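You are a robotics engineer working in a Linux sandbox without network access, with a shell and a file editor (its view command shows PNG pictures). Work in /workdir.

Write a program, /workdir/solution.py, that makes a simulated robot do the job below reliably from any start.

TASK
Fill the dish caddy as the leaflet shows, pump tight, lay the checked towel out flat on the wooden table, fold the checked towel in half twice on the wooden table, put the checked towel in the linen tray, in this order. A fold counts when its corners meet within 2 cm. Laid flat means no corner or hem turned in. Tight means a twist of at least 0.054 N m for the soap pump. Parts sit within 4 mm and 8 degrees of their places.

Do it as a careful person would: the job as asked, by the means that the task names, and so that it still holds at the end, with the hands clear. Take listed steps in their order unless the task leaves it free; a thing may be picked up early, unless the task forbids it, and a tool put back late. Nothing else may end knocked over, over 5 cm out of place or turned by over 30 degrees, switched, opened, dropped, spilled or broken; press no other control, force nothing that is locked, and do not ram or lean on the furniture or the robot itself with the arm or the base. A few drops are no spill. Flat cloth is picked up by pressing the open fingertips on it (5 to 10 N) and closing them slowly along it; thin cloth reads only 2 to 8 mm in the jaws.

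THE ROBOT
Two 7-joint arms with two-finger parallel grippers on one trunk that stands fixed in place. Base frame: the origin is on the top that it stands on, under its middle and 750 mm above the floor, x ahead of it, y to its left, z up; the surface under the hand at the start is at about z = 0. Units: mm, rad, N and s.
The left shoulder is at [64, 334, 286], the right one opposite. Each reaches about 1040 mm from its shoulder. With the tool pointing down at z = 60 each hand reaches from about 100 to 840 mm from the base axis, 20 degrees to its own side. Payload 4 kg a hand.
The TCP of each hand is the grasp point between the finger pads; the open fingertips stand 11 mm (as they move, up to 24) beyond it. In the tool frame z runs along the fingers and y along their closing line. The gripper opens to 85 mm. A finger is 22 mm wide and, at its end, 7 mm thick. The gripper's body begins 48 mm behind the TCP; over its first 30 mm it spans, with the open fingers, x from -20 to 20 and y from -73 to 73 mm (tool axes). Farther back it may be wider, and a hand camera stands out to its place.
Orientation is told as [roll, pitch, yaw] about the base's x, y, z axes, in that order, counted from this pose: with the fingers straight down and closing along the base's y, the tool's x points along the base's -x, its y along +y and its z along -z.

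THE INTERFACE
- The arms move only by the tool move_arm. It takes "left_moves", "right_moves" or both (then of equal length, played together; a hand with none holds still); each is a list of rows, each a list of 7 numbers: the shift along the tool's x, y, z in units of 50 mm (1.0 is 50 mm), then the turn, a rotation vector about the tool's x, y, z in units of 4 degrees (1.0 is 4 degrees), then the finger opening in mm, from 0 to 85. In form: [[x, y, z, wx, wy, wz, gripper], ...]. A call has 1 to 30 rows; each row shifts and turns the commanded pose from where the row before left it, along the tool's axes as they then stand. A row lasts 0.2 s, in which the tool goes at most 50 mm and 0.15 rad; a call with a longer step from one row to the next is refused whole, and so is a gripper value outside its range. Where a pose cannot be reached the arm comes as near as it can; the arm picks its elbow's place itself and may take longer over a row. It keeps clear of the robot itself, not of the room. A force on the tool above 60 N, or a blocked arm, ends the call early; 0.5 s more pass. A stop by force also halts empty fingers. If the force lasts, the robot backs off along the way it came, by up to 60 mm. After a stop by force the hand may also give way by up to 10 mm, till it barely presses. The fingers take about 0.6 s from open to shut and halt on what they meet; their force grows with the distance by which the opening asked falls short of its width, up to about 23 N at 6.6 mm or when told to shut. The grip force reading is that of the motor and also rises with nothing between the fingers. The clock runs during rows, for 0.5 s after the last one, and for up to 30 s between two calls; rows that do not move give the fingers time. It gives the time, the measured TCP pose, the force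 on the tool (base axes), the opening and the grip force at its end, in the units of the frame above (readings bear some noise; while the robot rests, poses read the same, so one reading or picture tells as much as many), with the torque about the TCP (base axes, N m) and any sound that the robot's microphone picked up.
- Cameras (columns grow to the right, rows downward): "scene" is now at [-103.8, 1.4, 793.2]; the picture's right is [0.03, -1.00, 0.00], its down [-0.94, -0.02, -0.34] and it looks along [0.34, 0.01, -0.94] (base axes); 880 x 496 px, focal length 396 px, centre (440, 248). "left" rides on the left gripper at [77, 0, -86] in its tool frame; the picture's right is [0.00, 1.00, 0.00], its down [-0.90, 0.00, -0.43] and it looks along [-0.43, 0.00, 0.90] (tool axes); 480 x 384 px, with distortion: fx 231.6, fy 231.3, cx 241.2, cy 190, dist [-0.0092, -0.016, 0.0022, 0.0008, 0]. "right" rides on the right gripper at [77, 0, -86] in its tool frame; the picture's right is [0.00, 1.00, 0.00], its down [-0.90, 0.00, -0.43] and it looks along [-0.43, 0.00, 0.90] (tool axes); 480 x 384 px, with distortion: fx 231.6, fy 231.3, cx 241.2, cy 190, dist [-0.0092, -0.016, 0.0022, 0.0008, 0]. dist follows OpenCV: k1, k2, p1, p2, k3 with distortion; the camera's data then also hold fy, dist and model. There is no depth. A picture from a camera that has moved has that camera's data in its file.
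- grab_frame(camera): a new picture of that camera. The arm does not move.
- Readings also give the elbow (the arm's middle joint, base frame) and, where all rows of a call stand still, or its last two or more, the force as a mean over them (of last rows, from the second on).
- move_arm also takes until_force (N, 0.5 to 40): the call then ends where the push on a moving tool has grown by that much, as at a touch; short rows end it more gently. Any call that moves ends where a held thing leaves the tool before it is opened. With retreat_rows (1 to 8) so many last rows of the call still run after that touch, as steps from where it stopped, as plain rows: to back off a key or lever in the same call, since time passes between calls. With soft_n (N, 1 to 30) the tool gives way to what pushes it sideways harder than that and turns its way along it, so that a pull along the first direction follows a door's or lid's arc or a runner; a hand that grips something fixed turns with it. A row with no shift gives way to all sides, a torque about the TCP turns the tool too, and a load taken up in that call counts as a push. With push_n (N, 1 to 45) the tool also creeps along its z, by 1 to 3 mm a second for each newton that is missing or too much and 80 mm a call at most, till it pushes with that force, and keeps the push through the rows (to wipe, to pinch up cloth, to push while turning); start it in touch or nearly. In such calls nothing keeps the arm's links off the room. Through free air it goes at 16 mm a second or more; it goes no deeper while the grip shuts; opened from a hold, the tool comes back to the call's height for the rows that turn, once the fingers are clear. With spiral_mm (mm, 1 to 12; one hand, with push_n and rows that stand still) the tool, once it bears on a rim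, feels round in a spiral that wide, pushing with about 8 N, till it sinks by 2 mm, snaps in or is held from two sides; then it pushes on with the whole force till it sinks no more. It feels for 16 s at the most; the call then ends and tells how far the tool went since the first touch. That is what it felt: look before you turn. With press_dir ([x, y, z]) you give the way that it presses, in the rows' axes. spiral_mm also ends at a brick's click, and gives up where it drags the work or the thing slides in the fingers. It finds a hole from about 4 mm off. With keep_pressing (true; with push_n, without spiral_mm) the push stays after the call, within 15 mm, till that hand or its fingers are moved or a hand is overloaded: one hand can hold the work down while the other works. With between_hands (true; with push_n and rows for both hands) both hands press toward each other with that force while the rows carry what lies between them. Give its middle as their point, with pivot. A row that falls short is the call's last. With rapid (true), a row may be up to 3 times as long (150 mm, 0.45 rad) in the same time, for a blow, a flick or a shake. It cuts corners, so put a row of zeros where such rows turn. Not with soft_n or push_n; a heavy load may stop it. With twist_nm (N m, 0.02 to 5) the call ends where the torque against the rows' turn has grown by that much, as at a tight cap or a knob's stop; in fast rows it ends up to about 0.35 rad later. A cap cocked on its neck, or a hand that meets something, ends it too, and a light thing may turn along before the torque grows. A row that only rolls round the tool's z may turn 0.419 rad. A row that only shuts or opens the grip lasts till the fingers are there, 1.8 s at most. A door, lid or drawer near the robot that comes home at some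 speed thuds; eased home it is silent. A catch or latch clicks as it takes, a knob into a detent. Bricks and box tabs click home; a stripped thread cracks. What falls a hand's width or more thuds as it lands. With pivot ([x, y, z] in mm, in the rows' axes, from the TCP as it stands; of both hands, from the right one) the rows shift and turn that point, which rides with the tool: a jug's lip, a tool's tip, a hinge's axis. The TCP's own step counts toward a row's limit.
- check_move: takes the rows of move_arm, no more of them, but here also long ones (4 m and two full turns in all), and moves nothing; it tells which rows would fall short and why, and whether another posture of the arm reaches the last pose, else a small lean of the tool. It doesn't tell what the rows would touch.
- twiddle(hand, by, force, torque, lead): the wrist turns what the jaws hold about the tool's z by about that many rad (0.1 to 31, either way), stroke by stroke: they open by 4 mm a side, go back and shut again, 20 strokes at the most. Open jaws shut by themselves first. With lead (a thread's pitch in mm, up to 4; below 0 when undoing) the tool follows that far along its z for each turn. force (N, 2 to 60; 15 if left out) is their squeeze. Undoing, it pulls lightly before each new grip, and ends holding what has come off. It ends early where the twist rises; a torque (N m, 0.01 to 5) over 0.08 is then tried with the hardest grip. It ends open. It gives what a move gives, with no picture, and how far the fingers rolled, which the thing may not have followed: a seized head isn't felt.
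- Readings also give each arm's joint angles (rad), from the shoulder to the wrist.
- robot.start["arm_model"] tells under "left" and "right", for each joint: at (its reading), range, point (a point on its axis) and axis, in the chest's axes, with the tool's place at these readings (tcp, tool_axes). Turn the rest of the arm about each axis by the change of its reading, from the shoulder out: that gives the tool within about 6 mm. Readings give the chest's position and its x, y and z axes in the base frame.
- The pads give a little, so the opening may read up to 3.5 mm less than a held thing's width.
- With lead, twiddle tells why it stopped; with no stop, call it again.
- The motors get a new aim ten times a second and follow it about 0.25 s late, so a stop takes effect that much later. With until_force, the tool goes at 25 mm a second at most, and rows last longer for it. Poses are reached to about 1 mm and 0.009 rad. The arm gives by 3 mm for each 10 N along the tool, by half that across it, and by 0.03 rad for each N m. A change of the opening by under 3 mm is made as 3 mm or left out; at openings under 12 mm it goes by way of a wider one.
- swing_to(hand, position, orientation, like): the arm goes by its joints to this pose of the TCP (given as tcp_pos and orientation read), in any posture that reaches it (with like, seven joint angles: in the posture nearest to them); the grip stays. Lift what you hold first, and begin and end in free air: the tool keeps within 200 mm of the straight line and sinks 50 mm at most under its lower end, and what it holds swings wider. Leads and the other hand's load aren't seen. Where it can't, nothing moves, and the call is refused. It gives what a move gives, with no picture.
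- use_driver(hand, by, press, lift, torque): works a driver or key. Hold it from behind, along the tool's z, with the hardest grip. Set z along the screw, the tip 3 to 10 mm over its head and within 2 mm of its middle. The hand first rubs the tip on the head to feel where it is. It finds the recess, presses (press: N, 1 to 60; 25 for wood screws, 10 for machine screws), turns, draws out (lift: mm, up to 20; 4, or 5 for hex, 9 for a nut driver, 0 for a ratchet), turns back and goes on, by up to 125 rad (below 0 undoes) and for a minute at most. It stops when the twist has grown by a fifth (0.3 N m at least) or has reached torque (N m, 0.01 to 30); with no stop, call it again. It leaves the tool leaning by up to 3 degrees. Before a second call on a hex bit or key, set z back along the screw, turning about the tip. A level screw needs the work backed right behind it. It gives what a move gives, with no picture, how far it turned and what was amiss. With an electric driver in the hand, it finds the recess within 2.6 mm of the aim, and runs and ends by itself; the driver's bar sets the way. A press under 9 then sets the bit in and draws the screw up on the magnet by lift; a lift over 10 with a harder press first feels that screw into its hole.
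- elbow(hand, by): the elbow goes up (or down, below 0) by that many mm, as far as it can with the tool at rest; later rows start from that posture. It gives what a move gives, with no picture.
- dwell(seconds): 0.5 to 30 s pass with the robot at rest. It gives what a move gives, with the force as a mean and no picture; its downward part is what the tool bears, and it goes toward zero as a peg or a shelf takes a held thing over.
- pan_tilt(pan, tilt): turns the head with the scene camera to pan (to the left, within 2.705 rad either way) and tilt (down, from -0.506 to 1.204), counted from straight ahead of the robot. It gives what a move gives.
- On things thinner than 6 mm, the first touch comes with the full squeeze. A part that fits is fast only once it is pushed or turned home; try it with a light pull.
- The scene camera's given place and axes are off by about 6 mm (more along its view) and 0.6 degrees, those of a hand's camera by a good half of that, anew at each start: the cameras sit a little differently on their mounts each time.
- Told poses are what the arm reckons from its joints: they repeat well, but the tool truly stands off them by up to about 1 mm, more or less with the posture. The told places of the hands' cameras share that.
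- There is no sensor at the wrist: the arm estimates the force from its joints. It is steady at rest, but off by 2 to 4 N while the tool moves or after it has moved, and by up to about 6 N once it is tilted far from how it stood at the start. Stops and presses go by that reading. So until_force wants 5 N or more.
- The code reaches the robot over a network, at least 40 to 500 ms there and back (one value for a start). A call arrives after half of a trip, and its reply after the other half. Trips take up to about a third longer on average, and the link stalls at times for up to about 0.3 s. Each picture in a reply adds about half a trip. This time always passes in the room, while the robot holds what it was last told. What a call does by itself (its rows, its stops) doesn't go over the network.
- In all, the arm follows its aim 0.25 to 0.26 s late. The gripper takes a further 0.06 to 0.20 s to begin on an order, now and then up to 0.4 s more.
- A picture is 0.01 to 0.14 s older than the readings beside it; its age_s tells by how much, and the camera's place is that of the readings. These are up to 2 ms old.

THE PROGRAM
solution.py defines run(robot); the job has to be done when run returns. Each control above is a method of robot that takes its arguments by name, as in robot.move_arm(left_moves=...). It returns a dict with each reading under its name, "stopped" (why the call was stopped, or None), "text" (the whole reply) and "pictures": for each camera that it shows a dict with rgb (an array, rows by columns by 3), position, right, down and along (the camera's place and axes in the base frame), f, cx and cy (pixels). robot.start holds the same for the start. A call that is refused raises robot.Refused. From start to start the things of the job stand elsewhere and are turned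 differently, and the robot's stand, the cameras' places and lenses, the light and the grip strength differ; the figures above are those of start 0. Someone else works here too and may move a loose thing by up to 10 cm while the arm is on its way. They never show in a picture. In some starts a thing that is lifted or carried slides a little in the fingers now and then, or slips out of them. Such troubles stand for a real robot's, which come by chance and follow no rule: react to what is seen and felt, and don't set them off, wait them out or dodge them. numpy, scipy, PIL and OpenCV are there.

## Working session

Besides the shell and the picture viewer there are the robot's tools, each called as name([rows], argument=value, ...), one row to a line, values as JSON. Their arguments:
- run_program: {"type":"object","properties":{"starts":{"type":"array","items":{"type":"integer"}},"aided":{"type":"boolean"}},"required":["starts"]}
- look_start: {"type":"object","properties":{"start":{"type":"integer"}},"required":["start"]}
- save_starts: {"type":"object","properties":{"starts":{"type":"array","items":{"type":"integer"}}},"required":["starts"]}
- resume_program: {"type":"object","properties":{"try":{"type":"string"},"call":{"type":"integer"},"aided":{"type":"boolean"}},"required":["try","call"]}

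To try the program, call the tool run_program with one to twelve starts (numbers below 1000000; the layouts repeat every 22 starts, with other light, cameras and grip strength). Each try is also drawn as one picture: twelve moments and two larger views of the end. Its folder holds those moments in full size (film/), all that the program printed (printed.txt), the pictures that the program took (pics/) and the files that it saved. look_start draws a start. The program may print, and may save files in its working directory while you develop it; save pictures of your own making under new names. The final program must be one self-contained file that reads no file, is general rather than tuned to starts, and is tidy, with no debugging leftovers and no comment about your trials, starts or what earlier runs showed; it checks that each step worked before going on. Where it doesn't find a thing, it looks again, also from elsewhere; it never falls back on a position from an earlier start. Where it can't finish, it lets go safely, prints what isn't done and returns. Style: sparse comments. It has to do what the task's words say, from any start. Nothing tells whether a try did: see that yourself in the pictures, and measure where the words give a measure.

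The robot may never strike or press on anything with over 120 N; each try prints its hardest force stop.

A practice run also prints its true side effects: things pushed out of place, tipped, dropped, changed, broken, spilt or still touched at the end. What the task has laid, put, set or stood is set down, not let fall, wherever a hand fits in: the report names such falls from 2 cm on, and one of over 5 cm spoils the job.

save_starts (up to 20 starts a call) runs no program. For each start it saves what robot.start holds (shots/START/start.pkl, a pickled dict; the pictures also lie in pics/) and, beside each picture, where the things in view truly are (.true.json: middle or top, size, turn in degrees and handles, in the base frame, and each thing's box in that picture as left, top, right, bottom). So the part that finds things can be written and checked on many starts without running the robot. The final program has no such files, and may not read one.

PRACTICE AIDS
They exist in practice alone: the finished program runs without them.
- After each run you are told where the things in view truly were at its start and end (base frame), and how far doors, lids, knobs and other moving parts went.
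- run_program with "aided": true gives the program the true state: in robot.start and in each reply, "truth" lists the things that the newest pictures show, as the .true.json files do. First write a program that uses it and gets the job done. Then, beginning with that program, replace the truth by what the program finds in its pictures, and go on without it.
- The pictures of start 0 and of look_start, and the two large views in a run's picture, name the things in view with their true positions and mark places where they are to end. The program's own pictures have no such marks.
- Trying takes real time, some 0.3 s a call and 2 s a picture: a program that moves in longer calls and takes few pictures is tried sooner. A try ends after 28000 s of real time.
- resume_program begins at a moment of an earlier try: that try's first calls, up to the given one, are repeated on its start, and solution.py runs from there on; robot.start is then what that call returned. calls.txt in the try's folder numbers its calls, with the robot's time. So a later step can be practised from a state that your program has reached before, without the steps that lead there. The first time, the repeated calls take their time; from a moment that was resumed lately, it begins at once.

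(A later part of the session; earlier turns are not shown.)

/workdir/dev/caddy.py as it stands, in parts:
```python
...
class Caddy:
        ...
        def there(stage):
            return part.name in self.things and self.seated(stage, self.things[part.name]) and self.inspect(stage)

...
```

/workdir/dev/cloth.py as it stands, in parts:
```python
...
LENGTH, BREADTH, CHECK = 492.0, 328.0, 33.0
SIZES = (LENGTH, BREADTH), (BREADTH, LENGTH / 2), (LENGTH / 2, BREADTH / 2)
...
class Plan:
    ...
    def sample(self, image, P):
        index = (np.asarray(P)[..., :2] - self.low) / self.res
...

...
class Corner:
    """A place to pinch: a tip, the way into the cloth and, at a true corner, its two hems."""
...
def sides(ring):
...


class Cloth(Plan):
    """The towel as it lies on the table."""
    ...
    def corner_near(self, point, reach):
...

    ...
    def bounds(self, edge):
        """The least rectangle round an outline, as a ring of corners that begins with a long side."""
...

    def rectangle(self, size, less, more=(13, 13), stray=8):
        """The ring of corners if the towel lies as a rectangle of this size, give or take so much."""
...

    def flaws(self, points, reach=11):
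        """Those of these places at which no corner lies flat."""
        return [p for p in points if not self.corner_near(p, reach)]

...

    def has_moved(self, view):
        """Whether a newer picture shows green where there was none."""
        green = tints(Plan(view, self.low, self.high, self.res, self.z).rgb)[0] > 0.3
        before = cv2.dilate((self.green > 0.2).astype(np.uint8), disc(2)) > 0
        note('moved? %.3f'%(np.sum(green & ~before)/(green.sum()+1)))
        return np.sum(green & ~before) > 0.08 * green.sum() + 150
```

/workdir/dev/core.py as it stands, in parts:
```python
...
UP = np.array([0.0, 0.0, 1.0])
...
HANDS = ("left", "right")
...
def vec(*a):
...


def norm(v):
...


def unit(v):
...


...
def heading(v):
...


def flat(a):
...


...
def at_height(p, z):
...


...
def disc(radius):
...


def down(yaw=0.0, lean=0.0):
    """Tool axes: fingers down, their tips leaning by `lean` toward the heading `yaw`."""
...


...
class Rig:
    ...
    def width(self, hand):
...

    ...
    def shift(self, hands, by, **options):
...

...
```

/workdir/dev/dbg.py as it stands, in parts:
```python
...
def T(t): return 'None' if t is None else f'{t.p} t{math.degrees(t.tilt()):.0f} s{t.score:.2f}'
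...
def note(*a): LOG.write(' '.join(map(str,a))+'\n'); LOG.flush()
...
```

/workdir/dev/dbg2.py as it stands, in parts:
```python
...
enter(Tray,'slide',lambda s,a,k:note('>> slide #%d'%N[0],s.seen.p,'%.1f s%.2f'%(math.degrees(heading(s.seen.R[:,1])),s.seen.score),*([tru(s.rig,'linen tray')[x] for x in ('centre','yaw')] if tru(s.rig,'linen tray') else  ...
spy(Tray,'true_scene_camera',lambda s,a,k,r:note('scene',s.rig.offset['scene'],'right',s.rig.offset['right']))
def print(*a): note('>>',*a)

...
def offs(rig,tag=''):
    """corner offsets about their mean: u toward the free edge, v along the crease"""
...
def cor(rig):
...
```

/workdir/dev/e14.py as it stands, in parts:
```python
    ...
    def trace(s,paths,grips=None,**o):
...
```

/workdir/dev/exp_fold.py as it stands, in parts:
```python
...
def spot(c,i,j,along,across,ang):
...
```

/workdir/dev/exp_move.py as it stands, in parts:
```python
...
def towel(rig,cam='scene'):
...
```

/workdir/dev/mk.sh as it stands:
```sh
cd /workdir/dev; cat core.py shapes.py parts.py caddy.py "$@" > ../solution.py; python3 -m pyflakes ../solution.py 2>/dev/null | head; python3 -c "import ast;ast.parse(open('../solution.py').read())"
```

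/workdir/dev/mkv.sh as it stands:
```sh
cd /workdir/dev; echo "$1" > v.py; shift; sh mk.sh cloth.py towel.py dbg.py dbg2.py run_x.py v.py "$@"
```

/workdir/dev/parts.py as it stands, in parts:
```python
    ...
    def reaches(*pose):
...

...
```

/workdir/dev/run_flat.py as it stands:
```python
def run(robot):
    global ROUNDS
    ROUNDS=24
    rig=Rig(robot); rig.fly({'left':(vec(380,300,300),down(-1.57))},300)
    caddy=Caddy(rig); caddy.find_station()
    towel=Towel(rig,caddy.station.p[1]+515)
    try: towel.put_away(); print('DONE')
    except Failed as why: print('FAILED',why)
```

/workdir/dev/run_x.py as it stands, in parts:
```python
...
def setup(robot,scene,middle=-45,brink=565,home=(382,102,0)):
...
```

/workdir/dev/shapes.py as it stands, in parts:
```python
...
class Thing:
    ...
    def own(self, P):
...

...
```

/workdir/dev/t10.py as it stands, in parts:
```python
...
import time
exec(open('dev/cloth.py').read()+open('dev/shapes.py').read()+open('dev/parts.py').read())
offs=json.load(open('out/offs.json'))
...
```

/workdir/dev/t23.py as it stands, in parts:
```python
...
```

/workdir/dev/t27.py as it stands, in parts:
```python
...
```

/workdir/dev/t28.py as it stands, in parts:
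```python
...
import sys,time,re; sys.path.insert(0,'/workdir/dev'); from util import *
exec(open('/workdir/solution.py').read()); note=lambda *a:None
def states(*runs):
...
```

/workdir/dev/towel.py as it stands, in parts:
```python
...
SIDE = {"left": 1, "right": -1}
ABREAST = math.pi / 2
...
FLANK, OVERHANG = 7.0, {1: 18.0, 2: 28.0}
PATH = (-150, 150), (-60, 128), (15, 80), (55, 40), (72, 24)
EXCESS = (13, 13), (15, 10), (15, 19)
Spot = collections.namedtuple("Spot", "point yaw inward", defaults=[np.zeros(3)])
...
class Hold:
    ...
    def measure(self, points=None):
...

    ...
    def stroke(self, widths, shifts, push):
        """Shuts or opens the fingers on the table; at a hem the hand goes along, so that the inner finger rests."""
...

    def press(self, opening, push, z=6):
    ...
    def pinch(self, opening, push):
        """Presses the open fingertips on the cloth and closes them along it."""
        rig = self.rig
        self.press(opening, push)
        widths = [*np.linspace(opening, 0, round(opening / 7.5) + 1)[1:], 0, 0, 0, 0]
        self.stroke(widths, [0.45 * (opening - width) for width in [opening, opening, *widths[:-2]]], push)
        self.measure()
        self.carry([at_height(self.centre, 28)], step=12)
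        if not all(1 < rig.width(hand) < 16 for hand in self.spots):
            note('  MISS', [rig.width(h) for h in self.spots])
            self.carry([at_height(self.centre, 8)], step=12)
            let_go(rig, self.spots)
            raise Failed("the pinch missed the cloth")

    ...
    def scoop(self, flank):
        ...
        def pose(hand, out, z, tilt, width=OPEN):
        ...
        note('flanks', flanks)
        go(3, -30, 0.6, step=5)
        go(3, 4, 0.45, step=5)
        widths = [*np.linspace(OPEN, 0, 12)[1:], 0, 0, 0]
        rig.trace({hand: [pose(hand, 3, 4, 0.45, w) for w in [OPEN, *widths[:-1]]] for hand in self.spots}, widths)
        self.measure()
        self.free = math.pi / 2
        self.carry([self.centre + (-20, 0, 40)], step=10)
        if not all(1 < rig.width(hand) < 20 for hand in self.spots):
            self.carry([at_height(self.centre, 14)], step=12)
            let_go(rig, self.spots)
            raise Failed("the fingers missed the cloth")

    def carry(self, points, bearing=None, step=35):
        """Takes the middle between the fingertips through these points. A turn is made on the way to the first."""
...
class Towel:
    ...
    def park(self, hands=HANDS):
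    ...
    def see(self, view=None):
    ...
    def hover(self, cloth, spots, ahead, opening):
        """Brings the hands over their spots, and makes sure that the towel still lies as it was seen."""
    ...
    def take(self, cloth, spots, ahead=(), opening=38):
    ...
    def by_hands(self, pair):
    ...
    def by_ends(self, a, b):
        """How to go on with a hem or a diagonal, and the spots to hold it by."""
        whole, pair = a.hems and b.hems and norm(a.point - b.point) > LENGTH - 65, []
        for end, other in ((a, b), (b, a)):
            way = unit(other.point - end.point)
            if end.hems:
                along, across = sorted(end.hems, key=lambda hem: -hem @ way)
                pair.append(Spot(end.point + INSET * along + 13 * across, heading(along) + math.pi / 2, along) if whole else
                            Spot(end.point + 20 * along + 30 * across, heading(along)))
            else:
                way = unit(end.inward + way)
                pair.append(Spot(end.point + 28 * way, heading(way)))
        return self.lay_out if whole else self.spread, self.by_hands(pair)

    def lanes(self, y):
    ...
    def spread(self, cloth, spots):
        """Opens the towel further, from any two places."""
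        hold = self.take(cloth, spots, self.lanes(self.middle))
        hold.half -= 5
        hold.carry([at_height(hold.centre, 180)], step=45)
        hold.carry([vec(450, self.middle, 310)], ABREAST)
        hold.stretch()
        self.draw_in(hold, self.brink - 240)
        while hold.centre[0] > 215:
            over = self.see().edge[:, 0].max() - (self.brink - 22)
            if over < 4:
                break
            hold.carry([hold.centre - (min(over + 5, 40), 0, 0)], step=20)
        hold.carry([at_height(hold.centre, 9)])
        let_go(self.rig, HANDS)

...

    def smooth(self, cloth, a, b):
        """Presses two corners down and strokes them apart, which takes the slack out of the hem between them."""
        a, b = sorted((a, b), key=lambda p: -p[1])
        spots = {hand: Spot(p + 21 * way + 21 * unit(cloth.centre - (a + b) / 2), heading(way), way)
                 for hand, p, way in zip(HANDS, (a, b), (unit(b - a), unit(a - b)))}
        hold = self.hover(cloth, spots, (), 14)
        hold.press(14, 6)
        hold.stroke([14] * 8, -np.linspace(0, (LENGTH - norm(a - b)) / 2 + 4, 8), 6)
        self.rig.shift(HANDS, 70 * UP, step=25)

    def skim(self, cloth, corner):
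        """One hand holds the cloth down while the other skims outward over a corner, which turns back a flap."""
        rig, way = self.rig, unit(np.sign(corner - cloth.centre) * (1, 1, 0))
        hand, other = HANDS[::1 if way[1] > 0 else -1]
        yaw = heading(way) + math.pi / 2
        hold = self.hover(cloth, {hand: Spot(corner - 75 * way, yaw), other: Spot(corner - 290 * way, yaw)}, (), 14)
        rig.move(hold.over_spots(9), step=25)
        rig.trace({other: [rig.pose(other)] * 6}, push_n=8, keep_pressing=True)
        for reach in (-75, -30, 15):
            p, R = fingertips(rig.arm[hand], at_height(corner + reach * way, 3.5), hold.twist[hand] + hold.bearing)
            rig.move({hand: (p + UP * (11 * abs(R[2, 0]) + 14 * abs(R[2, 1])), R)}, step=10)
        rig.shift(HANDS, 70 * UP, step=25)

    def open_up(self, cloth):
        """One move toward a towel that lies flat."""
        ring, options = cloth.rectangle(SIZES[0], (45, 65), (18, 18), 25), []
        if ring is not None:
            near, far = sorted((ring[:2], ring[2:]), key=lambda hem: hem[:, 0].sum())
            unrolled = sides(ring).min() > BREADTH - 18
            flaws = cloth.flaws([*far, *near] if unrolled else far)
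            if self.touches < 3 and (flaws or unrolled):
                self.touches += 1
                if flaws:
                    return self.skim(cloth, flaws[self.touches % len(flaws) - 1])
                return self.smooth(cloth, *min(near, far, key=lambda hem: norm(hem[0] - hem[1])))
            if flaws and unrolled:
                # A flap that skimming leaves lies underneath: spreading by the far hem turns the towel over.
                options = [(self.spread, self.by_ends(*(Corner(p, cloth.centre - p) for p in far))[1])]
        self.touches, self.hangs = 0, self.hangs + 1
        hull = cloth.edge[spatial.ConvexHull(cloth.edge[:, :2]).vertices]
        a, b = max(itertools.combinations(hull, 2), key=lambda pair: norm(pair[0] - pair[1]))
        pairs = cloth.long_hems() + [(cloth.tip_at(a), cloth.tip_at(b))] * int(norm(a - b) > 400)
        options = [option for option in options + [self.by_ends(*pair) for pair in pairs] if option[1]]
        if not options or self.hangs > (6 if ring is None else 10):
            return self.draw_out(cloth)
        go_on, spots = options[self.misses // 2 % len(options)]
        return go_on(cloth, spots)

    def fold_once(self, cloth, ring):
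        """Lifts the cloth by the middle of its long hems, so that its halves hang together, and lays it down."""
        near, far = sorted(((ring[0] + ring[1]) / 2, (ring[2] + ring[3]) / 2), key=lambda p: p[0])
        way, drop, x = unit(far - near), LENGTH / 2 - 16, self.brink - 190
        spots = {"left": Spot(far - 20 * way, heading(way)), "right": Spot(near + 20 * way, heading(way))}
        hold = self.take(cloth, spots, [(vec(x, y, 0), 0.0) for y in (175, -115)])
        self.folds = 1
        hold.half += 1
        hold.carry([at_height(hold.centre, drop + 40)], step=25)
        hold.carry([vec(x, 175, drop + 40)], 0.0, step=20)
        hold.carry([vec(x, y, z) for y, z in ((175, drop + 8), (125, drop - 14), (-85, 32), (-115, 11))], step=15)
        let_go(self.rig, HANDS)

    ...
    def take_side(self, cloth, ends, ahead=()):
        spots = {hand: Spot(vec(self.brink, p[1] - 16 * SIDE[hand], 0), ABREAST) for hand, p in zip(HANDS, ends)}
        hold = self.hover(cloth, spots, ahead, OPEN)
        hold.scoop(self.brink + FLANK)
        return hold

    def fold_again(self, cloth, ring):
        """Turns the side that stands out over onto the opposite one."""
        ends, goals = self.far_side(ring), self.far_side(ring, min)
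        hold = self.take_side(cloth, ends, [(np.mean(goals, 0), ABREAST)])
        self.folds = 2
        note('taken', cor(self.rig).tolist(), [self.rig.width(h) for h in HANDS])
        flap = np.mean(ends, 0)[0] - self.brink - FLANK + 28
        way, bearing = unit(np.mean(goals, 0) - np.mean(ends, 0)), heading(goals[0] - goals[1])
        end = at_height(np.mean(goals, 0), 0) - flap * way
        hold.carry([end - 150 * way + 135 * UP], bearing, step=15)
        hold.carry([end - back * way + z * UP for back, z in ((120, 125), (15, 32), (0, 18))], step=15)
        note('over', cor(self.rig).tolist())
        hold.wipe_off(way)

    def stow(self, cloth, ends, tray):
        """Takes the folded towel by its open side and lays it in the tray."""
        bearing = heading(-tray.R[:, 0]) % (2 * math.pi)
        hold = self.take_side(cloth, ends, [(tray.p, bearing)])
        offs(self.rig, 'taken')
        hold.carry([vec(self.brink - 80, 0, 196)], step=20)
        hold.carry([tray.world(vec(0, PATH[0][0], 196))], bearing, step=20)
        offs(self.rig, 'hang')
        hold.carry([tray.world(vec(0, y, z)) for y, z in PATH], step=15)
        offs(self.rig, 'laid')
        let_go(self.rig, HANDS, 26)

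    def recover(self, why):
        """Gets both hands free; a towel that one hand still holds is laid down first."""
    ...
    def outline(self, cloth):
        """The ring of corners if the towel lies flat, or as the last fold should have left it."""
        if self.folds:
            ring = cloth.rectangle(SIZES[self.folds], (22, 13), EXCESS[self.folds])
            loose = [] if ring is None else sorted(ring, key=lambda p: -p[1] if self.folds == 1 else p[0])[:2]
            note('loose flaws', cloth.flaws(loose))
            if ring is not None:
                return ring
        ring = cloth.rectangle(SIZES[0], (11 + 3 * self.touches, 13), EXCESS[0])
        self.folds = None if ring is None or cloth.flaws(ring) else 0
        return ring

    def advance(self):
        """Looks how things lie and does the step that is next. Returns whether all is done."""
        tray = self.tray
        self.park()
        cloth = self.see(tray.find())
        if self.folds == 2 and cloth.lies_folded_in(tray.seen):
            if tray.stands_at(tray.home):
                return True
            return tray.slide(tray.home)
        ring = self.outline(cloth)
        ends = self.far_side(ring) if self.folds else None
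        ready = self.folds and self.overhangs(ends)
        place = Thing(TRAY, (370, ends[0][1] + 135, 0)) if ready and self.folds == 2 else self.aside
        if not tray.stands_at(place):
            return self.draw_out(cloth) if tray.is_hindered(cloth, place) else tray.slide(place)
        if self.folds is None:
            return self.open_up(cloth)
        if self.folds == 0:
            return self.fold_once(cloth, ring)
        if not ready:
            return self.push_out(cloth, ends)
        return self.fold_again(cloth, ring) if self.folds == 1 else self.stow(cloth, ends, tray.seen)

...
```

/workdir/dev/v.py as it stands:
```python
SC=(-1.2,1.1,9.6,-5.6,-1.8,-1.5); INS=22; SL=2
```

View /workdir/out/a.png

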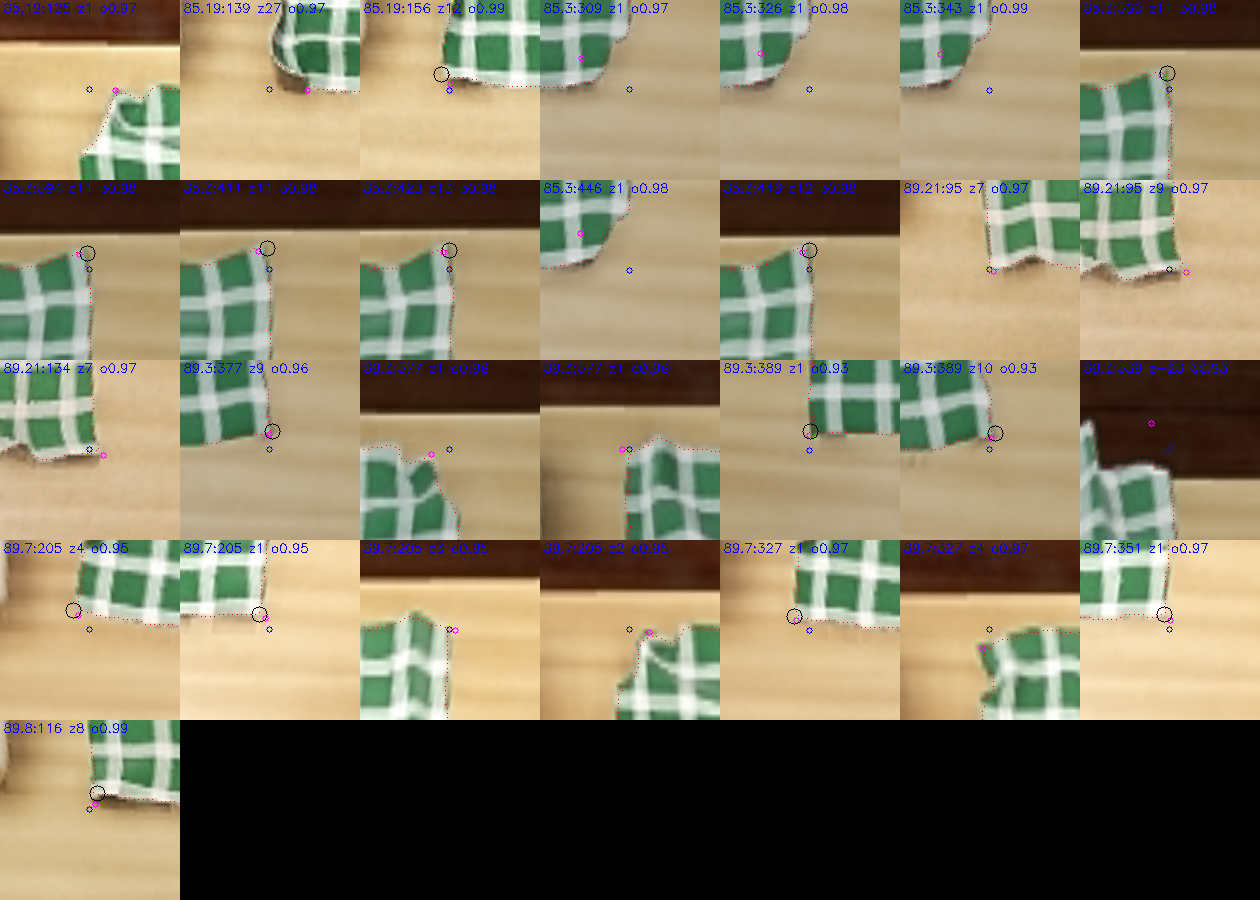

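```bash
cd /workdir; cat > dev/t29.py <<'E'
from t28 import *
def local(c,ring):
    out=[]
    for i,p in enumerate(ring):
        a,b=unit(p-ring[i-1]),unit(p-ring[(i+1)%4])
        tip=c.edge[np.argmax(c.edge@(a+b))]; near=c.edge[np.linalg.norm(c.edge-tip,axis=1)<28]
        box=tip+a*((near-tip)@a).max()+b*((near-tip)@b).max()
        out.append((tip,np.linalg.norm(near-box,axis=1).min()))
    return out
for run,k,a,v,C,op in states(*sys.argv[1:]):
    if a<0.94: continue
    c=Cloth(v,(100,-440),(625,360)); ring=c.rectangle(SIZES[0],(45,65),(18,18),25)
    if ring is None: continue
    lo,hi=np.percentile(c.green[c.mask],(8,85))
    inner=c.outline(cv2.erode(c.mask.astype(np.uint8),disc(1)))
    g=ndimage.uniform_filter1d((c.sample(c.green,inner)-lo)/(hi-lo),9,mode='wrap')
    loc=local(c,ring); T=np.array([min(C,key=lambda q:norm(q-p)) for p in ring])
    gc=[g[np.linalg.norm(inner-t,axis=1)<30].max() for t,_ in loc]
    print(run[1:3],run[9:],k,op,'gmax %.2f med %.2f'%(g.max(),np.median(g)),'g',' '.join('%.2f'%x for x in gc),'fill',[round(d) for _,d in loc],'err',[round(norm((t-q)[:2])) for (t,_),q in zip(loc,T)],'z',T[:,2].astype(int).tolist(),'sides',(sides(np.array([t for t,_ in loc]))-np.tile(SIZES[0],2)).round().astype(int).tolist(),(sides(T)-np.tile(SIZES[0],2)).round().astype(int).tolist(),'c%d'%len(c.corners))
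E
cd dev; python3 t29.py 085 089 087 088 086
```

```text
(no output)
```

```bash
cd /workdir; cat dev/util.py | head -40; python3 dev/t29.py 085 089 087 088 086
```

```text
import sys,pickle,json,glob,os; sys.path.insert(0,'/workdir/dev')
import numpy as np, cv2
def pic(path):
    d=json.load(open(path[:-4]+'.json')); d['rgb']=cv2.imread(path)[:,:,::-1].copy(); return d
def save(name,im): cv2.imwrite('/workdir/out/'+name+'.png',np.ascontiguousarray(im[:,:,::-1]) if im.ndim==3 else im)
def grid(ims,cols):
    H=max(i.shape[0] for i in ims);W=max(i.shape[1] for i in ims)
    ims=[np.pad(i,((0,H-i.shape[0]),(0,W-i.shape[1]),(0,0))) for i in ims]
    while len(ims)%cols: ims.append(ims[0]*0)
    return np.vstack([np.hstack(ims[i:i+cols]) for i in range(0,len(ims),cols)])
def picfile(run,k):
    d=glob.glob('/workdir/runs/'+run+'*')[0]
    F=[f for f in sorted(glob.glob(d+'/pics/*.png'),key=lambda f:int(os.path.basename(f).split('_')[0])) if not os.path.basename(f).startswith('000')]
    G=[int(l.split()[0]) for l in open(d+'/calls.txt') if 'grab_frame' in l]; G=G[len(G)-len(F):]
    return F[int(np.argmin(np.abs(np.array(G)-k-0.6)))] if k>=0 else F[k]
```

```bash
cd /workdir; sed -i "s#^exec(open('/workdir/solution.py').read()); note=lambda \*a:None#exec(''.join(open('/workdir/dev/'+f+'.py').read() for f in 'core shapes parts caddy cloth towel'.split())); note=lambda *a:None#" dev/t28.py dev/t27.py; python3 dev/t29.py 085 089 087 088 086
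```

```text
85 11 113 0.98 gmax 0.82 med 0.03 g 0.82 0.04 0.55 0.70 fill [4, 4, 4, 6] err [4, 3, 7, 5] z [1, 1, 1, 6] sides [-13, 2, -9, -5] [-10, 7, -1, 3] c4
85 19 125 0.97 gmax 0.98 med 0.06 g 0.86 0.09 0.52 0.31 fill [6, 2, 5, 13] err [5, 3, 4, 3] z [7, 1, 6, 1] sides [-1, 4, -31, -22] [0, 6, -30, -14] c3
85 19 139 0.97 gmax 0.91 med 0.08 g 0.35 0.10 0.47 0.72 fill [14, 4, 5, 2] err [25, 4, 4, 10] z [27, 1, 5, 16] sides [-14, 7, -10, -22] [-29, 9, -9, -14] c3
85 19 156 0.99 gmax 0.97 med 0.08 g 0.91 0.09 0.55 0.88 fill [6, 3, 5, 2] err [6, 2, 3, 2] z [12, 1, 5, 7] sides [2, -4, -3, -8] [2, -1, -2, -4] c4
85 3 144 0.97 gmax 0.82 med 0.08 g 0.08 0.71 0.61 0.50 fill [12, 3, 5, 6] err [2, 2, 7, 8] z [17, 1, 1, 1] sides [-13, -6, -10, -16] [-14, 2, -3, -6] c4
85 3 159 0.98 gmax 0.74 med 0.08 g 0.08 0.63 0.70 0.54 fill [12, 3, 5, 5] err [4, 0, 8, 8] z [17, 1, 1, 1] sides [-19, -4, -7, -12] [-16, 3, -1, -3] c4
85 3 309 0.97 gmax 0.87 med 0.07 g 0.80 0.60 0.68 0.69 fill [5, 16, 5, 3] err [2, 18, 2, 6] z [8, 1, 10, 4] sides [-22, -7, -7, -2] [-34, -15, -5, 4] c3
85 3 326 0.98 gmax 0.85 med 0.07 g 0.75 0.58 0.68 0.70 fill [5, 19, 7, 6] err [2, 18, 3, 7] z [8, 1, 5, 4] sides [-22, -10, -12, -4] [-35, -17, -8, 4] c3
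85 3 343 0.99 gmax 0.84 med 0.07 g 0.84 0.58 0.68 0.73 fill [4, 16, 5, 7] err [2, 18, 2, 8] z [8, 1, 10, 3] sides [-25, -5, -10, -7] [-35, -17, -7, 0] c3
85 3 360 0.98 gmax 0.88 med 0.08 g 0.86 0.58 0.68 0.59 fill [4, 16, 5, 7] err [4, 18, 2, 9] z [8, 1, 11, 2] sides [-27, -7, -10, -8] [-35, -19, -9, 0] c3
85 3 377 0.98 gmax 0.87 med 0.07 g 0.81 0.57 0.68 0.63 fill [5, 18, 4, 6] err [3, 18, 2, 8] z [8, 1, 11, 1] sides [-25, -4, -10, -7] [-36, -16, -8, 0] c3
85 3 394 0.98 gmax 0.85 med 0.07 g 0.85 0.58 0.69 0.70 fill [4, 20, 4, 8] err [3, 18, 3, 9] z [8, 1, 11, 1] sides [-25, -8, -12, -7] [-37, -17, -10, 1] c3
85 3 411 0.98 gmax 0.86 med 0.08 g 0.76 0.59 0.65 0.70 fill [6, 16, 5, 4] err [3, 18, 2, 7] z [8, 1, 11, 3] sides [-27, -4, -12, -1] [-35, -17, -9, 6] c3
85 3 428 0.98 gmax 0.92 med 0.08 g 0.81 0.54 0.65 0.63 fill [4, 16, 3, 9] err [2, 19, 4, 9] z [8, 1, 13, 1] sides [-28, -4, -12, -6] [-37, -20, -11, 4] c3
85 3 446 0.98 gmax 0.87 med 0.07 g 0.86 0.55 0.63 0.61 fill [4, 16, 4, 8] err [3, 18, 3, 9] z [8, 1, 12, 1] sides [-28, -4, -11, -5] [-37, -18, -10, 3] c3
86 3 3 0.99 gmax 0.87 med 0.07 g 0.81 0.56 0.69 0.67 fill [4, 16, 5, 6] err [5, 19, 12, 13] z [8, 1, 10, 3] sides [-30, -8, -13, -10] [-35, -17, -7, 0] c3
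86 3 31 0.98 gmax 0.87 med 0.07 g 0.81 0.56 0.69 0.67 fill [4, 16, 5, 6] err [2, 19, 13, 12] z [8, 1, 12, 2] sides [-30, -8, -13, -10] [-34, -16, -8, 0] c3
87 3 3 0.99 gmax 0.89 med 0.07 g 0.82 0.57 0.69 0.67 fill [4, 16, 5, 6] err [5, 19, 13, 13] z [8, 1, 10, 3] sides [-30, -8, -15, -10] [-35, -17, -7, 0] c3
88 3 37 0.96 gmax 0.86 med -0.03 g 0.74 0.24 0.13 0.67 fill [14, 13, 11, 5] err [91, 74, 75, 56] z [9, 2, 19, 1] sides [-22, -53, -25, -67] [-26, 0, -21, -84] c1
89 0 123 0.98 gmax 0.98 med 0.07 g 0.98 0.80 0.66 0.04 fill [2, 3, 4, 6] err [5, 6, 4, 2] z [1, 2, 1, 2] sides [-7, -1, -9, -7] [0, 7, -5, -2] c4
89 0 133 0.98 gmax 0.98 med 0.08 g 0.98 0.84 0.65 0.04 fill [3, 3, 6, 6] err [5, 6, 5, 2] z [1, 2, 1, 2] sides [-1, 1, -12, -8] [5, 8, -6, -3] c4
89 21 95 0.97 gmax 0.87 med 0.07 g 0.07 0.82 0.64 0.65 fill [2, 6, 4, 3] err [3, 5, 8, 5] z [7, 9, 1, 1] sides [-16, -13, -6, -5] [-15, -2, 0, 3] c2
89 21 108 0.97 gmax 0.88 med 0.06 g 0.05 0.84 0.65 0.64 fill [2, 6, 4, 4] err [2, 5, 8, 6] z [3, 9, 1, 1] sides [-15, -13, -6, -4] [-11, -2, 0, 3] c3
89 21 121 0.97 gmax 0.84 med 0.07 g 0.08 0.84 0.63 0.62 fill [2, 4, 4, 3] err [2, 5, 8, 5] z [3, 8, 1, 1] sides [-15, -10, -6, -2] [-10, 0, 0, 3] c3
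89 21 134 0.97 gmax 0.85 med 0.07 g 0.07 0.83 0.66 0.65 fill [2, 4, 4, 3] err [2, 5, 8, 5] z [3, 7, 1, 1] sides [-15, -10, -6, -2] [-10, 0, 0, 3] c3
89 21 219 0.99 gmax 0.89 med 0.04 g 0.84 0.04 0.55 0.82 fill [4, 2, 4, 6] err [2, 3, 7, 5] z [1, 2, 1, 4] sides [-7, -1, -4, -5] [-3, 6, 2, -1] c4
89 3 91 0.98 gmax 0.86 med 0.08 g 0.82 0.77 0.70 0.05 fill [2, 5, 3, 4] err [5, 3, 3, 6] z [1, 3, 11, 1] sides [-1, -7, -4, -2] [4, -4, -4, 3] c4
89 3 377 0.96 gmax 0.89 med 0.09 g 0.86 0.81 0.27 0.58 fill [3, 3, 16, 11] err [5, 3, 5, 6] z [1, 9, 1, 1] sides [-3, -18, -38, -11] [0, -11, -33, -4] c2
89 3 389 0.93 gmax 0.88 med 0.11 g 0.88 0.80 0.06 0.36 fill [3, 4, 7, 8] err [5, 4, 33, 7] z [1, 10, -28, -1] sides [-6, -49, -33, -4] [-2, -11, -40, 6] c3
89 5 135 0.97 gmax 0.92 med 0.02 g 0.92 0.04 0.61 0.63 fill [1, 3, 7, 10] err [4, 2, 2, 7] z [1, 1, 1, 1] sides [-1, -4, -16, -7] [3, 0, -11, -1] c4
89 7 205 0.95 gmax 0.80 med 0.02 g 0.80 0.01 0.41 0.24 fill [5, 3, 7, 10] err [6, 6, 6, 5] z [4, 1, 3, 2] sides [-4, -5, -33, -28] [0, -2, -30, -18] c2
89 7 218 0.95 gmax 0.84 med 0.02 g 0.83 0.01 0.53 0.24 fill [5, 3, 4, 10] err [5, 6, 7, 5] z [3, 1, 3, 2] sides [-5, -5, -27, -27] [0, 0, -23, -18] c3
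89 7 230 0.95 gmax 0.82 med 0.02 g 0.81 0.02 0.54 0.24 fill [4, 3, 4, 11] err [3, 6, 7, 5] z [2, 1, 3, 2] sides [-5, -5, -27, -24] [0, 0, -23, -17] c3
89 7 327 0.97 gmax 0.83 med 0.03 g 0.77 0.04 0.45 0.66 fill [3, 2, 8, 9] err [5, 6, 6, 3] z [1, 1, 6, 4] sides [-6, -2, -19, -25] [-2, -2, -11, -21] c3
89 7 339 0.97 gmax 0.84 med 0.03 g 0.84 0.05 0.46 0.69 fill [4, 2, 8, 3] err [5, 6, 6, 1] z [2, 1, 6, 7] sides [-6, -2, -13, -14] [-2, -2, -9, -9] c4
89 7 351 0.97 gmax 0.93 med 0.03 g 0.93 0.04 0.45 0.69 fill [4, 2, 8, 4] err [3, 6, 6, 1] z [2, 1, 6, 7] sides [-6, -2, -15, -13] [-2, -2, -9, -9] c4
89 7 363 0.97 gmax 0.93 med 0.03 g 0.93 0.04 0.45 0.78 fill [4, 2, 8, 3] err [3, 6, 6, 1] z [2, 1, 6, 7] sides [-6, -2, -13, -13] [-2, -2, -9, -9] c4
89 8 116 0.99 gmax 0.99 med 0.05 g 0.62 0.03 0.55 0.74 fill [5, 2, 7, 3] err [8, 6, 6, 4] z [8, 1, 1, 1] sides [-6, -2, -6, -14] [-6, 3, 0, -3] c4
89 8 128 0.99 gmax 0.92 med 0.06 g 0.80 0.03 0.56 0.70 fill [2, 2, 7, 2] err [5, 6, 6, 3] z [1, 1, 1, 1] sides [-6, -2, -7, -7] [-5, 3, 0, 0] c4
```

```bash
cd /workdir; grep -h -B1 "^in tray" runs/089_start3/log.txt | cut -c1-200 | tail -12; for r in runs/089_start{0,21,5,8} runs/085_start{11,19}; do grep "^in tray" $r/log.txt | tail -2 | tr '\n' ' '; echo; done; cat dev/e12.py; cat dev/seen.py
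```

```text
--
see #157 t316 a0.26 [[433, -129], [598, -129], [604, 125], [429, 119]] TRUE [[429, 109, 8], [433, 115, 1], [430, 122, 2], [425, 119, 5]] 0.27 17.0 GAPS [10, 14, 11, 8, 10, 7]
in tray [211.9 492.4   2. ] [-2.1  0.8]
--
see #167 t334 a0.26 [[432, -130], [598, -129], [604, 125], [429, 119]] TRUE [[429, 109, 8], [433, 115, 1], [430, 122, 2], [425, 119, 5]] 0.27 17.0 GAPS [10, 14, 11, 8, 10, 7]
in tray [232.9 380.9   2. ] [-2.1  0.7]
--
see #190 t377 a0.26 [[238, 194], [509, 211]] TRUE [[252, 203, 12], [250, 206, 5], [244, 198, 6], [250, 193, 9]] 0.26 29.0 GAPS [8, 11, 11, 10, 14, 8]
in tray [127.9  98.9   2. ] [  0.6 -18.4]
--
see #200 t397 a0.31 [[160, 131], [412, 22], [491, 176], [244, 299]] TRUE [[177, 130, 11], [177, 133, 5], [168, 129, 6], [170, 122, 9]] 0.26 28.0 GAPS [7, 10, 11, 10, 14, 8]
in tray [129.1 119.9   2. ] [ 8.3 -1.1]
in tray [129.2 100.9   2. ] [3.  2.5] in tray [135.4 111.5   2. ] [ 7.  13.3] 
in tray [126.2  97.8   2. ] [ 4.5 -8. ] in tray [127.7 112.3   2. ] [2.6 4. ] 
in tray [126.1  96.3   2. ] [ 3.  -9.5] in tray [126.3 105.8   2. ] [3.8 0.8] 
in tray [132.8  93.4   2. ] [ 7.5 -6.5] in tray [133.7 108.7   2. ] [7.5 7. ] 
in tray [125.  100.8   2. ] [ 1.  -1.4] in tray [125.5  98.    2. ] [ 2.8 -2.5] 
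in tray [127.6  97.1   2. ] [ 6.6 -1.6] in tray [127.9  97.3   2. ] [ 6.2 -0.4] 
def run(robot):
    t=setup(robot,S3); c=t.see()
    sweep(t,vec(548,-278,0),unit([1,-1,0]))
    sweep(t,vec(218,208,0),unit([-1,1,0]),a=110)
    sweep(t,vec(218,-278,0),unit([-1,-1,0]),a=110)
    t.park(); t.see()
    sweep(t,vec(218,-35,0),unit([-1,0,0]),a=100)
    t.park(); t.see()
# python3 dev/seen.py x0 x1 y0 y1 res cols run:call,call ...
import sys; sys.path.insert(0,'/workdir/dev'); from util import *
exec(open('/workdir/dev/core.py').read())
x0,x1,y0,y1,res,cols=map(float,sys.argv[1:7]); ims=[]
for a in sys.argv[7:]:
    run,ks=a.split(':')
    for k in ks.split(','):
        v=View(pic(picfile(run,int(k)))); uv=v.project(level_grid((x0,y0),(x1,y1),res,4)[::-1,::-1]).astype(np.float32)
        im=cv2.remap(v.rgb,uv[...,0],uv[...,1],cv2.INTER_CUBIC); cv2.putText(im,run[-3:]+':'+k,(3,14),0,.5,(255,0,0),1); ims.append(im)
save('a',grid(ims,int(cols)))
```

```bash
cd /workdir; python3 - <<'E'
import re
c=open('dev/cloth.py').read()
old=c[c.index("    def flaws(self, points"):c.index("    def has_moved")]
new='''    def reaches(self, ring):
        """How far the cloth reaches toward each corner of a ring, and whether it ends bluntly there."""
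        tips, blunt = [], []
        for i, p in enumerate(ring):
            a, b = unit(p - ring[i - 1]), unit(p - ring[(i + 1) % 4])
            tip = self.edge[np.argmax(self.edge @ (a + b))]
            near = self.edge[np.linalg.norm(self.edge - tip, axis=1) < 28] - tip
            missing = np.linalg.norm(near - a * max(near @ a) - b * max(near @ b), axis=1).min()
            tips.append(tip + 2.5 * (a + b))
            blunt.append(missing > (11 if self.corner_near(tip, 12) else 8.5))
        return np.array(tips), np.array(blunt)

    def lies_folded_in(self, tray):
        edge = self.outline(self.body)
        excess = sides(self.bounds(edge))[:2] - SIZES[2]
        note('in tray', np.abs(tray.own(edge)).max(0), excess)
        return np.all(np.abs(tray.own(edge)[:, :2]) < (160, 124)) and excess.min() > -30 and excess.max() < 19

'''
c=c.replace(old,new); open('dev/cloth.py','w').write(c)

t=open('dev/towel.py').read()
def rep(a,b,n=1):
    global t
    assert t.count(a)>=1,a
    t=t.replace(a,b) if n==0 else t.replace(a,b,n)
rep("PATH = (-150, 150), (-60, 128), (15, 80), (55, 40), (72, 24)\nEXCESS = (13, 13), (15, 10), (15, 19)","PATH = (-150, 150), (-60, 128), (-12, 80), (20, 40), (34, 24)\nEXCESS = (16, 16), (15, 10), (15, 19)")
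rep('''        self.measure()
        self.free = math.pi / 2
''','''        for tilt in (0.15, 0.6):
            # The loop of a crease can prop the jaws open; gripped at another slant, it lies down.
            propped = [hand for hand in self.spots if rig.width(hand) > 8]
            if propped:
                note('propped', [rig.width(h) for h in HANDS])
                rig.trace({hand: [pose(hand, 3, 6, slant, 0) for slant in [0.45, *np.linspace(0.45, tilt, 4), *[tilt] * 4,
                                                                           *np.linspace(tilt, 0.45, 4)]]
                           for hand in propped}, [18] * 6 + [0] * 7)
        note('scooped', [rig.width(h) for h in HANDS])
        self.measure()
        self.half -= 1.5
        self.free = math.pi / 2
''')
rep("if not all(1 < rig.width(hand) < 20 for hand in self.spots):","if not all(1 < rig.width(hand) < 9 for hand in self.spots):")
rep('''        return self.lay_out if whole else self.spread, self.by_hands(pair)
''','''        deeper = [spot._replace(point=spot.point + 35 * flat(spot.yaw)) for spot in pair]
        if whole:
            return self.lay_out, self.by_hands(pair)
        return self.spread, next(filter(None, map(self.by_hands, itertools.product(*zip(pair, deeper)))), None)
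''')
rep('''        hold = self.take(cloth, spots, self.lanes(self.middle))
        hold.half -= 5
        hold.carry([at_height(hold.centre, 180)], step=45)
        hold.carry([vec(450, self.middle, 310)], ABREAST)
''','''        hold = self.take(cloth, spots, self.lanes(self.middle - 20))
        hold.half -= 5
        hold.carry([at_height(hold.centre, 180)], step=45)
        hold.carry([vec(450, self.middle - 20, 310)], ABREAST)
''')
old=t[t.index("    def smooth(self, cloth"):t.index("    def skim(self")]
rep(old,'''    def smooth(self, cloth, hem, opposite):
        """Presses on both corners of a hem and draws them to where the opposite hem wants them."""
        hem = sorted(hem, key=lambda p: -p[1])
        along = unit(opposite[0] - opposite[1]) * np.sign((opposite[0] - opposite[1])[1])
        out = np.cross(along, UP) * np.sign(np.cross(along, UP) @ (hem[0] - opposite[0]))
        middle = np.mean(opposite, 0) + (BREADTH + 3) * out
        pulls = {hand: middle + SIDE[hand] * (LENGTH / 2 + 4) * along - p for hand, p in zip(HANDS, hem)}
        spots = {hand: Spot(p - 9 * SIDE[hand] * along - 11 * out, heading(along), pulls[hand])
                 for hand, p in zip(HANDS, hem)}
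        note('pulls', *pulls.values())
        hold = self.hover(cloth, spots, (), 14)
        hold.press(14, 7)
        hold.stroke([14] * 10, np.linspace(0.1, 1, 10), 7)
        self.rig.shift(HANDS, 70 * UP, step=25)

''')
old=t[t.index("        ring, options = cloth.rectangle(SIZES[0], (45, 65)"):t.index("        hull = cloth.edge[")]
rep(old,'''        ring, options = cloth.rectangle(SIZES[0], (45, 65), (18, 18), 25), []
        if ring is not None:
            tips, blunt = cloth.reaches(ring)
            near, far = sorted(([0, 1], [2, 3]), key=lambda hem: ring[hem, 0].sum())
            unrolled = sides(ring).min() > BREADTH - 22
            worse, better = sorted((near, far), key=lambda hem: norm(tips[hem[0]] - tips[hem[1]]))
            flaws = [i for i in (far + near if unrolled else far) if blunt[i]]
            note('tips', tips[:, :2].round().tolist(), blunt, sides(tips) - np.tile(SIZES[0], 2))
            if self.touches < 3 and (flaws or unrolled):
                self.touches += 1
                if flaws and (self.touches != 2 or not unrolled):
                    return self.skim(cloth, ring[flaws[self.touches // 2 % len(flaws)]])
                return self.smooth(cloth, tips[worse], tips[better])
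            if flaws and unrolled and self.hangs % 2:
                # A flap that skimming leaves lies underneath: spreading by the far hem turns the towel over.
                options = [(self.spread, self.by_ends(*(Corner(p, cloth.centre - p) for p in ring[far]))[1])]
        self.touches, self.hangs = 0, self.hangs + 1
''')
rep("if not options or self.hangs > (6 if ring is None else 10):","if not options or self.hangs > (6 if cloth.area < 0.7 * LENGTH * BREADTH else 11):")
rep('''        near, far = sorted(((ring[0] + ring[1]) / 2, (ring[2] + ring[3]) / 2), key=lambda p: p[0])
''','''        tips, along = cloth.reaches(ring)[0], unit(ring[0] - ring[1])
        near, far = sorted((ring[hem].mean(0) + along * (along @ (tips - ring)[hem].mean(0)) + (0, 3, 0)
                            for hem in ([0, 1], [2, 3])), key=lambda p: p[0])
''')
rep("p[1] - 16 * SIDE[hand], 0), ABREAST) for hand, p in zip(HANDS, ends)}","p[1] - 19 * SIDE[hand], 0), ABREAST) for hand, p in zip(HANDS, ends)}")
rep("self.brink - FLANK + 28","self.brink - FLANK + 27")
rep('"""Takes the folded towel by its open side and lays it in the tray."""','"""Takes the folded towel by its crease and draws it in over the tray\'s rim, which keeps its layers even."""')
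rep('''        offs(self.rig, 'taken')
''','')
rep('''        offs(self.rig, 'hang')
''','')
rep('''        offs(self.rig, 'laid')
''','')
rep('''        note('taken', cor(self.rig).tolist(), [self.rig.width(h) for h in HANDS])
''','')
rep('''        note('over', cor(self.rig).tolist())
''','')
old=t[t.index("        if self.folds:\n            ring = cloth.rectangle(SIZES[self.folds]"):t.index("    def advance(self)")]
rep(old,'''        if self.folds:
            ring = cloth.rectangle(SIZES[self.folds], (22, 13), EXCESS[self.folds])
            loose = [] if ring is None else sorted(ring, key=lambda p: -p[1] if self.folds == 1 else p[0])[:2]
            note('loose flaws', [p for p in loose if not cloth.corner_near(p, 11)], cloth.reaches(ring)[1] if loose else '')
            if ring is not None:
                return ring
        ring, self.folds = cloth.rectangle(SIZES[0], (25, 18), EXCESS[0], 12), None
        if ring is not None:
            tips, blunt = cloth.reaches(ring)
            slack = np.tile(SIZES[0], 2) - sides(tips)
            note('slack', slack, blunt)
            if not blunt.any() and slack.max() < 11 + 2 * self.touches:
                self.folds = 0
        return ring

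''')
open('dev/towel.py','w').write(t)
E
sed -i "s/spy(Tray,'true_scene_camera'/spy(Tray,'true_scene_camera'/" dev/dbg2.py
sh dev/mk.sh cloth.py towel.py dbg.py dbg2.py run_flat.py; cd dev; python3 t23.py 089_start7:75,126,205,327,339 089_start21:95 089_start3:377 085_start3:144,343 085_start19:125 089_start5:135; grep -v "^chk\|^moved\|^rect\|^see" ../out/log.txt | cut -c1-200
```

```text
--- 089_start7 75
>> spread #3
pinch #10 l[347. 218.] y-56 w2.3/0.3 r[ 512. -115.] y123 w2.3/0.0
stretched 551
--- 089_start7 126
>> spread #21
pinch #28 l[342. 201.] y-96 w2.3/0.3 r[ 482. -143.] y122 w2.3/0.0
stretched 551
--- 089_start7 205
slack [-1.3  0.3 28.1 22.2] [False False False  True]
tips [[240.0, 214.0], [214.0, -278.0], [542.0, -288.0], [544.0, 176.0]] [False False False  True] [  1.3  -0.3 -28.1 -22.2]
>> skim #39
--- 089_start7 327
slack [ 2.2 -4.1 14.5 18.3] [False False False  True]
tips [[230.0, 208.0], [216.0, -282.0], [548.0, -281.0], [539.0, 196.0]] [False False False  True] [ -2.2   4.1 -14.5 -18.3]
>> skim #51
--- 089_start7 339
slack [ 2.3 -4.  10.   8. ] [False False False False]
>> fold_once #63
pinch #71 l[527. -37.] y179 w2.3/0.3 r[235. -34.] y-1 w2.3/0.0
--- 089_start21 95
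slack [12.8  8.   0.7  1.5] [False False False False]
tips [[193.0, 191.0], [212.0, -287.0], [532.0, -282.0], [519.0, 210.0]] [False False False False] [-12.8  -8.   -0.7  -1.5]
>> smooth #79
pulls [-5.  14.4  0. ] [-10.8  -6.6   0. ]
--- 089_start3 377
tips [[217.0, 193.0], [225.0, -300.0], [539.0, -260.0], [539.0, 199.0]] [False False  True  True] [  0.7 -11.6 -32.7  -6.4]
>> skim #89
--- 085_start3 144
slack [11.4 -0.5  6.4  8.3] [ True False False False]
tips [[219.0, 176.0], [233.0, -304.0], [560.0, -280.0], [537.0, 205.0]] [ True False False False] [-11.4   0.5  -6.4  -8.3]
>> skim #101
--- 085_start3 343
slack [20.2  1.8  3.8  1.9] [False  True False False]
tips [[213.0, 200.0], [228.0, -271.0], [554.0, -283.0], [539.0, 205.0]] [False  True False False] [-20.2  -1.8  -3.8  -1.9]
>> skim #113
--- 085_start19 125
slack [ -4.  -10.1  26.5  16.9] [False False False  True]
tips [[231.0, 205.0], [211.0, -290.0], [550.0, -294.0], [540.0, 172.0]] [False False False  True] [  4.   10.1 -26.5 -16.9]
>> skim #125
--- 089_start5 135
slack [-3.6 -4.2 13.   3.5] [False False False False]
tips [[216.0, 205.0], [219.0, -291.0], [551.0, -280.0], [540.0, 199.0]] [False False False False] [  3.6   4.2 -13.   -3.5]
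>> smooth #137
pulls [ 6.5 10.3  0. ] [ -1.  -10.8   0. ]
```

```bash
cd /workdir; python3 - <<'E'
t=open('dev/towel.py').read()
a='''        pulls = {hand: middle + SIDE[hand] * (LENGTH / 2 + 4) * along - p for hand, p in zip(HANDS, hem)}
'''
b='''        pulls = {hand: sum(way * max(way @ (middle - p) + more, 0)
                           for way, more in ((out, 0), (SIDE[hand] * along, LENGTH / 2 + 4)))
                 for hand, p in zip(HANDS, hem)}
'''
assert a in t; open('dev/towel.py','w').write(t.replace(a,b))
E
cat > dev/e15.py <<'E'
def run(robot):
    t=setup(robot,SC); t.touches=TOUCH
    for i in range(K):
        try:
            if t.advance(): print('DONE'); break
        except Failed as why: t.recover(why)
    t.park(); t.see()
E
sh dev/mkv.sh "SC=(-4.6,1.8,1.4,-6,-9.4,1.7); TOUCH=1; K=10" e15.py
```

```text
(no output)
```

resume_program(try="089_start7", call=205, aided=true)

```text
start 7: the program ran to its end; ended at 850 s after 190 calls; force stops 0; side effects: towel tray was pushed out of place; picture: runs/095_start7/film.png
truly, at the start (base frame, mm): drip cup middle [481.0, -604.0, 23.0], turned 128.0 degrees; palm brush middle [471.0, -479.0, 41.0], turned 126.0 degrees; dish sponge middle [387.0, -635.0, 34.0], turned 90.0 degrees; soap flask middle [395.0, -549.0, 57.0], turned 123.0 degrees; soap pump middle [361.0, -460.0, 28.0], turned 107.0 degrees; checked towel middle [275.0, -228.0, 19.0], its own corners [[319.0, -322.0, 1.0], [369.0, -229.0, 22.0], [141.0, -181.0, 1.0], [156.0, -148.0, 20.0]], 22% lying open; wooden table top [165.0, -230.0, 0.0], turned -90.0 degrees; towel tray top [317.0, 117.0, 4.0], turned 115.0 degrees; caddy board middle [365.0, -560.0, 35.0], turned 90.0 degrees; dish caddy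 middle [260.0, -560.0, 22.0], turned 90.0 degrees; linen tray middle [317.0, 117.0, 14.0], turned 115.0 degrees
truly, at the end (base frame, mm): drip cup middle [481.0, -604.0, 23.0], turned 128.0 degrees; palm brush middle [471.0, -479.0, 41.0], turned 126.0 degrees; dish sponge middle [387.0, -635.0, 34.0], turned 90.0 degrees; soap flask middle [395.0, -549.0, 57.0], turned 123.0 degrees; soap pump middle [361.0, -460.0, 28.0], turned 107.0 degrees; checked towel middle [299.0, -140.0, 4.0], its own corners [[394.0, -306.0, 8.0], [555.0, -179.0, 1.0], [181.0, 136.0, 3.0], [351.0, -126.0, 19.0]], 60% lying open; wooden table top [165.0, -230.0, 0.0], turned -90.0 degrees; towel tray top [385.0, 371.0, 4.0], turned 90.0 degrees; caddy board middle [365.0, -560.0, 35.0], turned 90.0 degrees; linen tray middle [385.0, 371.0, 14.0], turned 90.0 degrees; dish caddy middle [260.0, -560.0, 22.0], turned 90.0 degrees; caddy leaflet middle [0.0, -622.0, 133.0], turned 79.0 degrees
```

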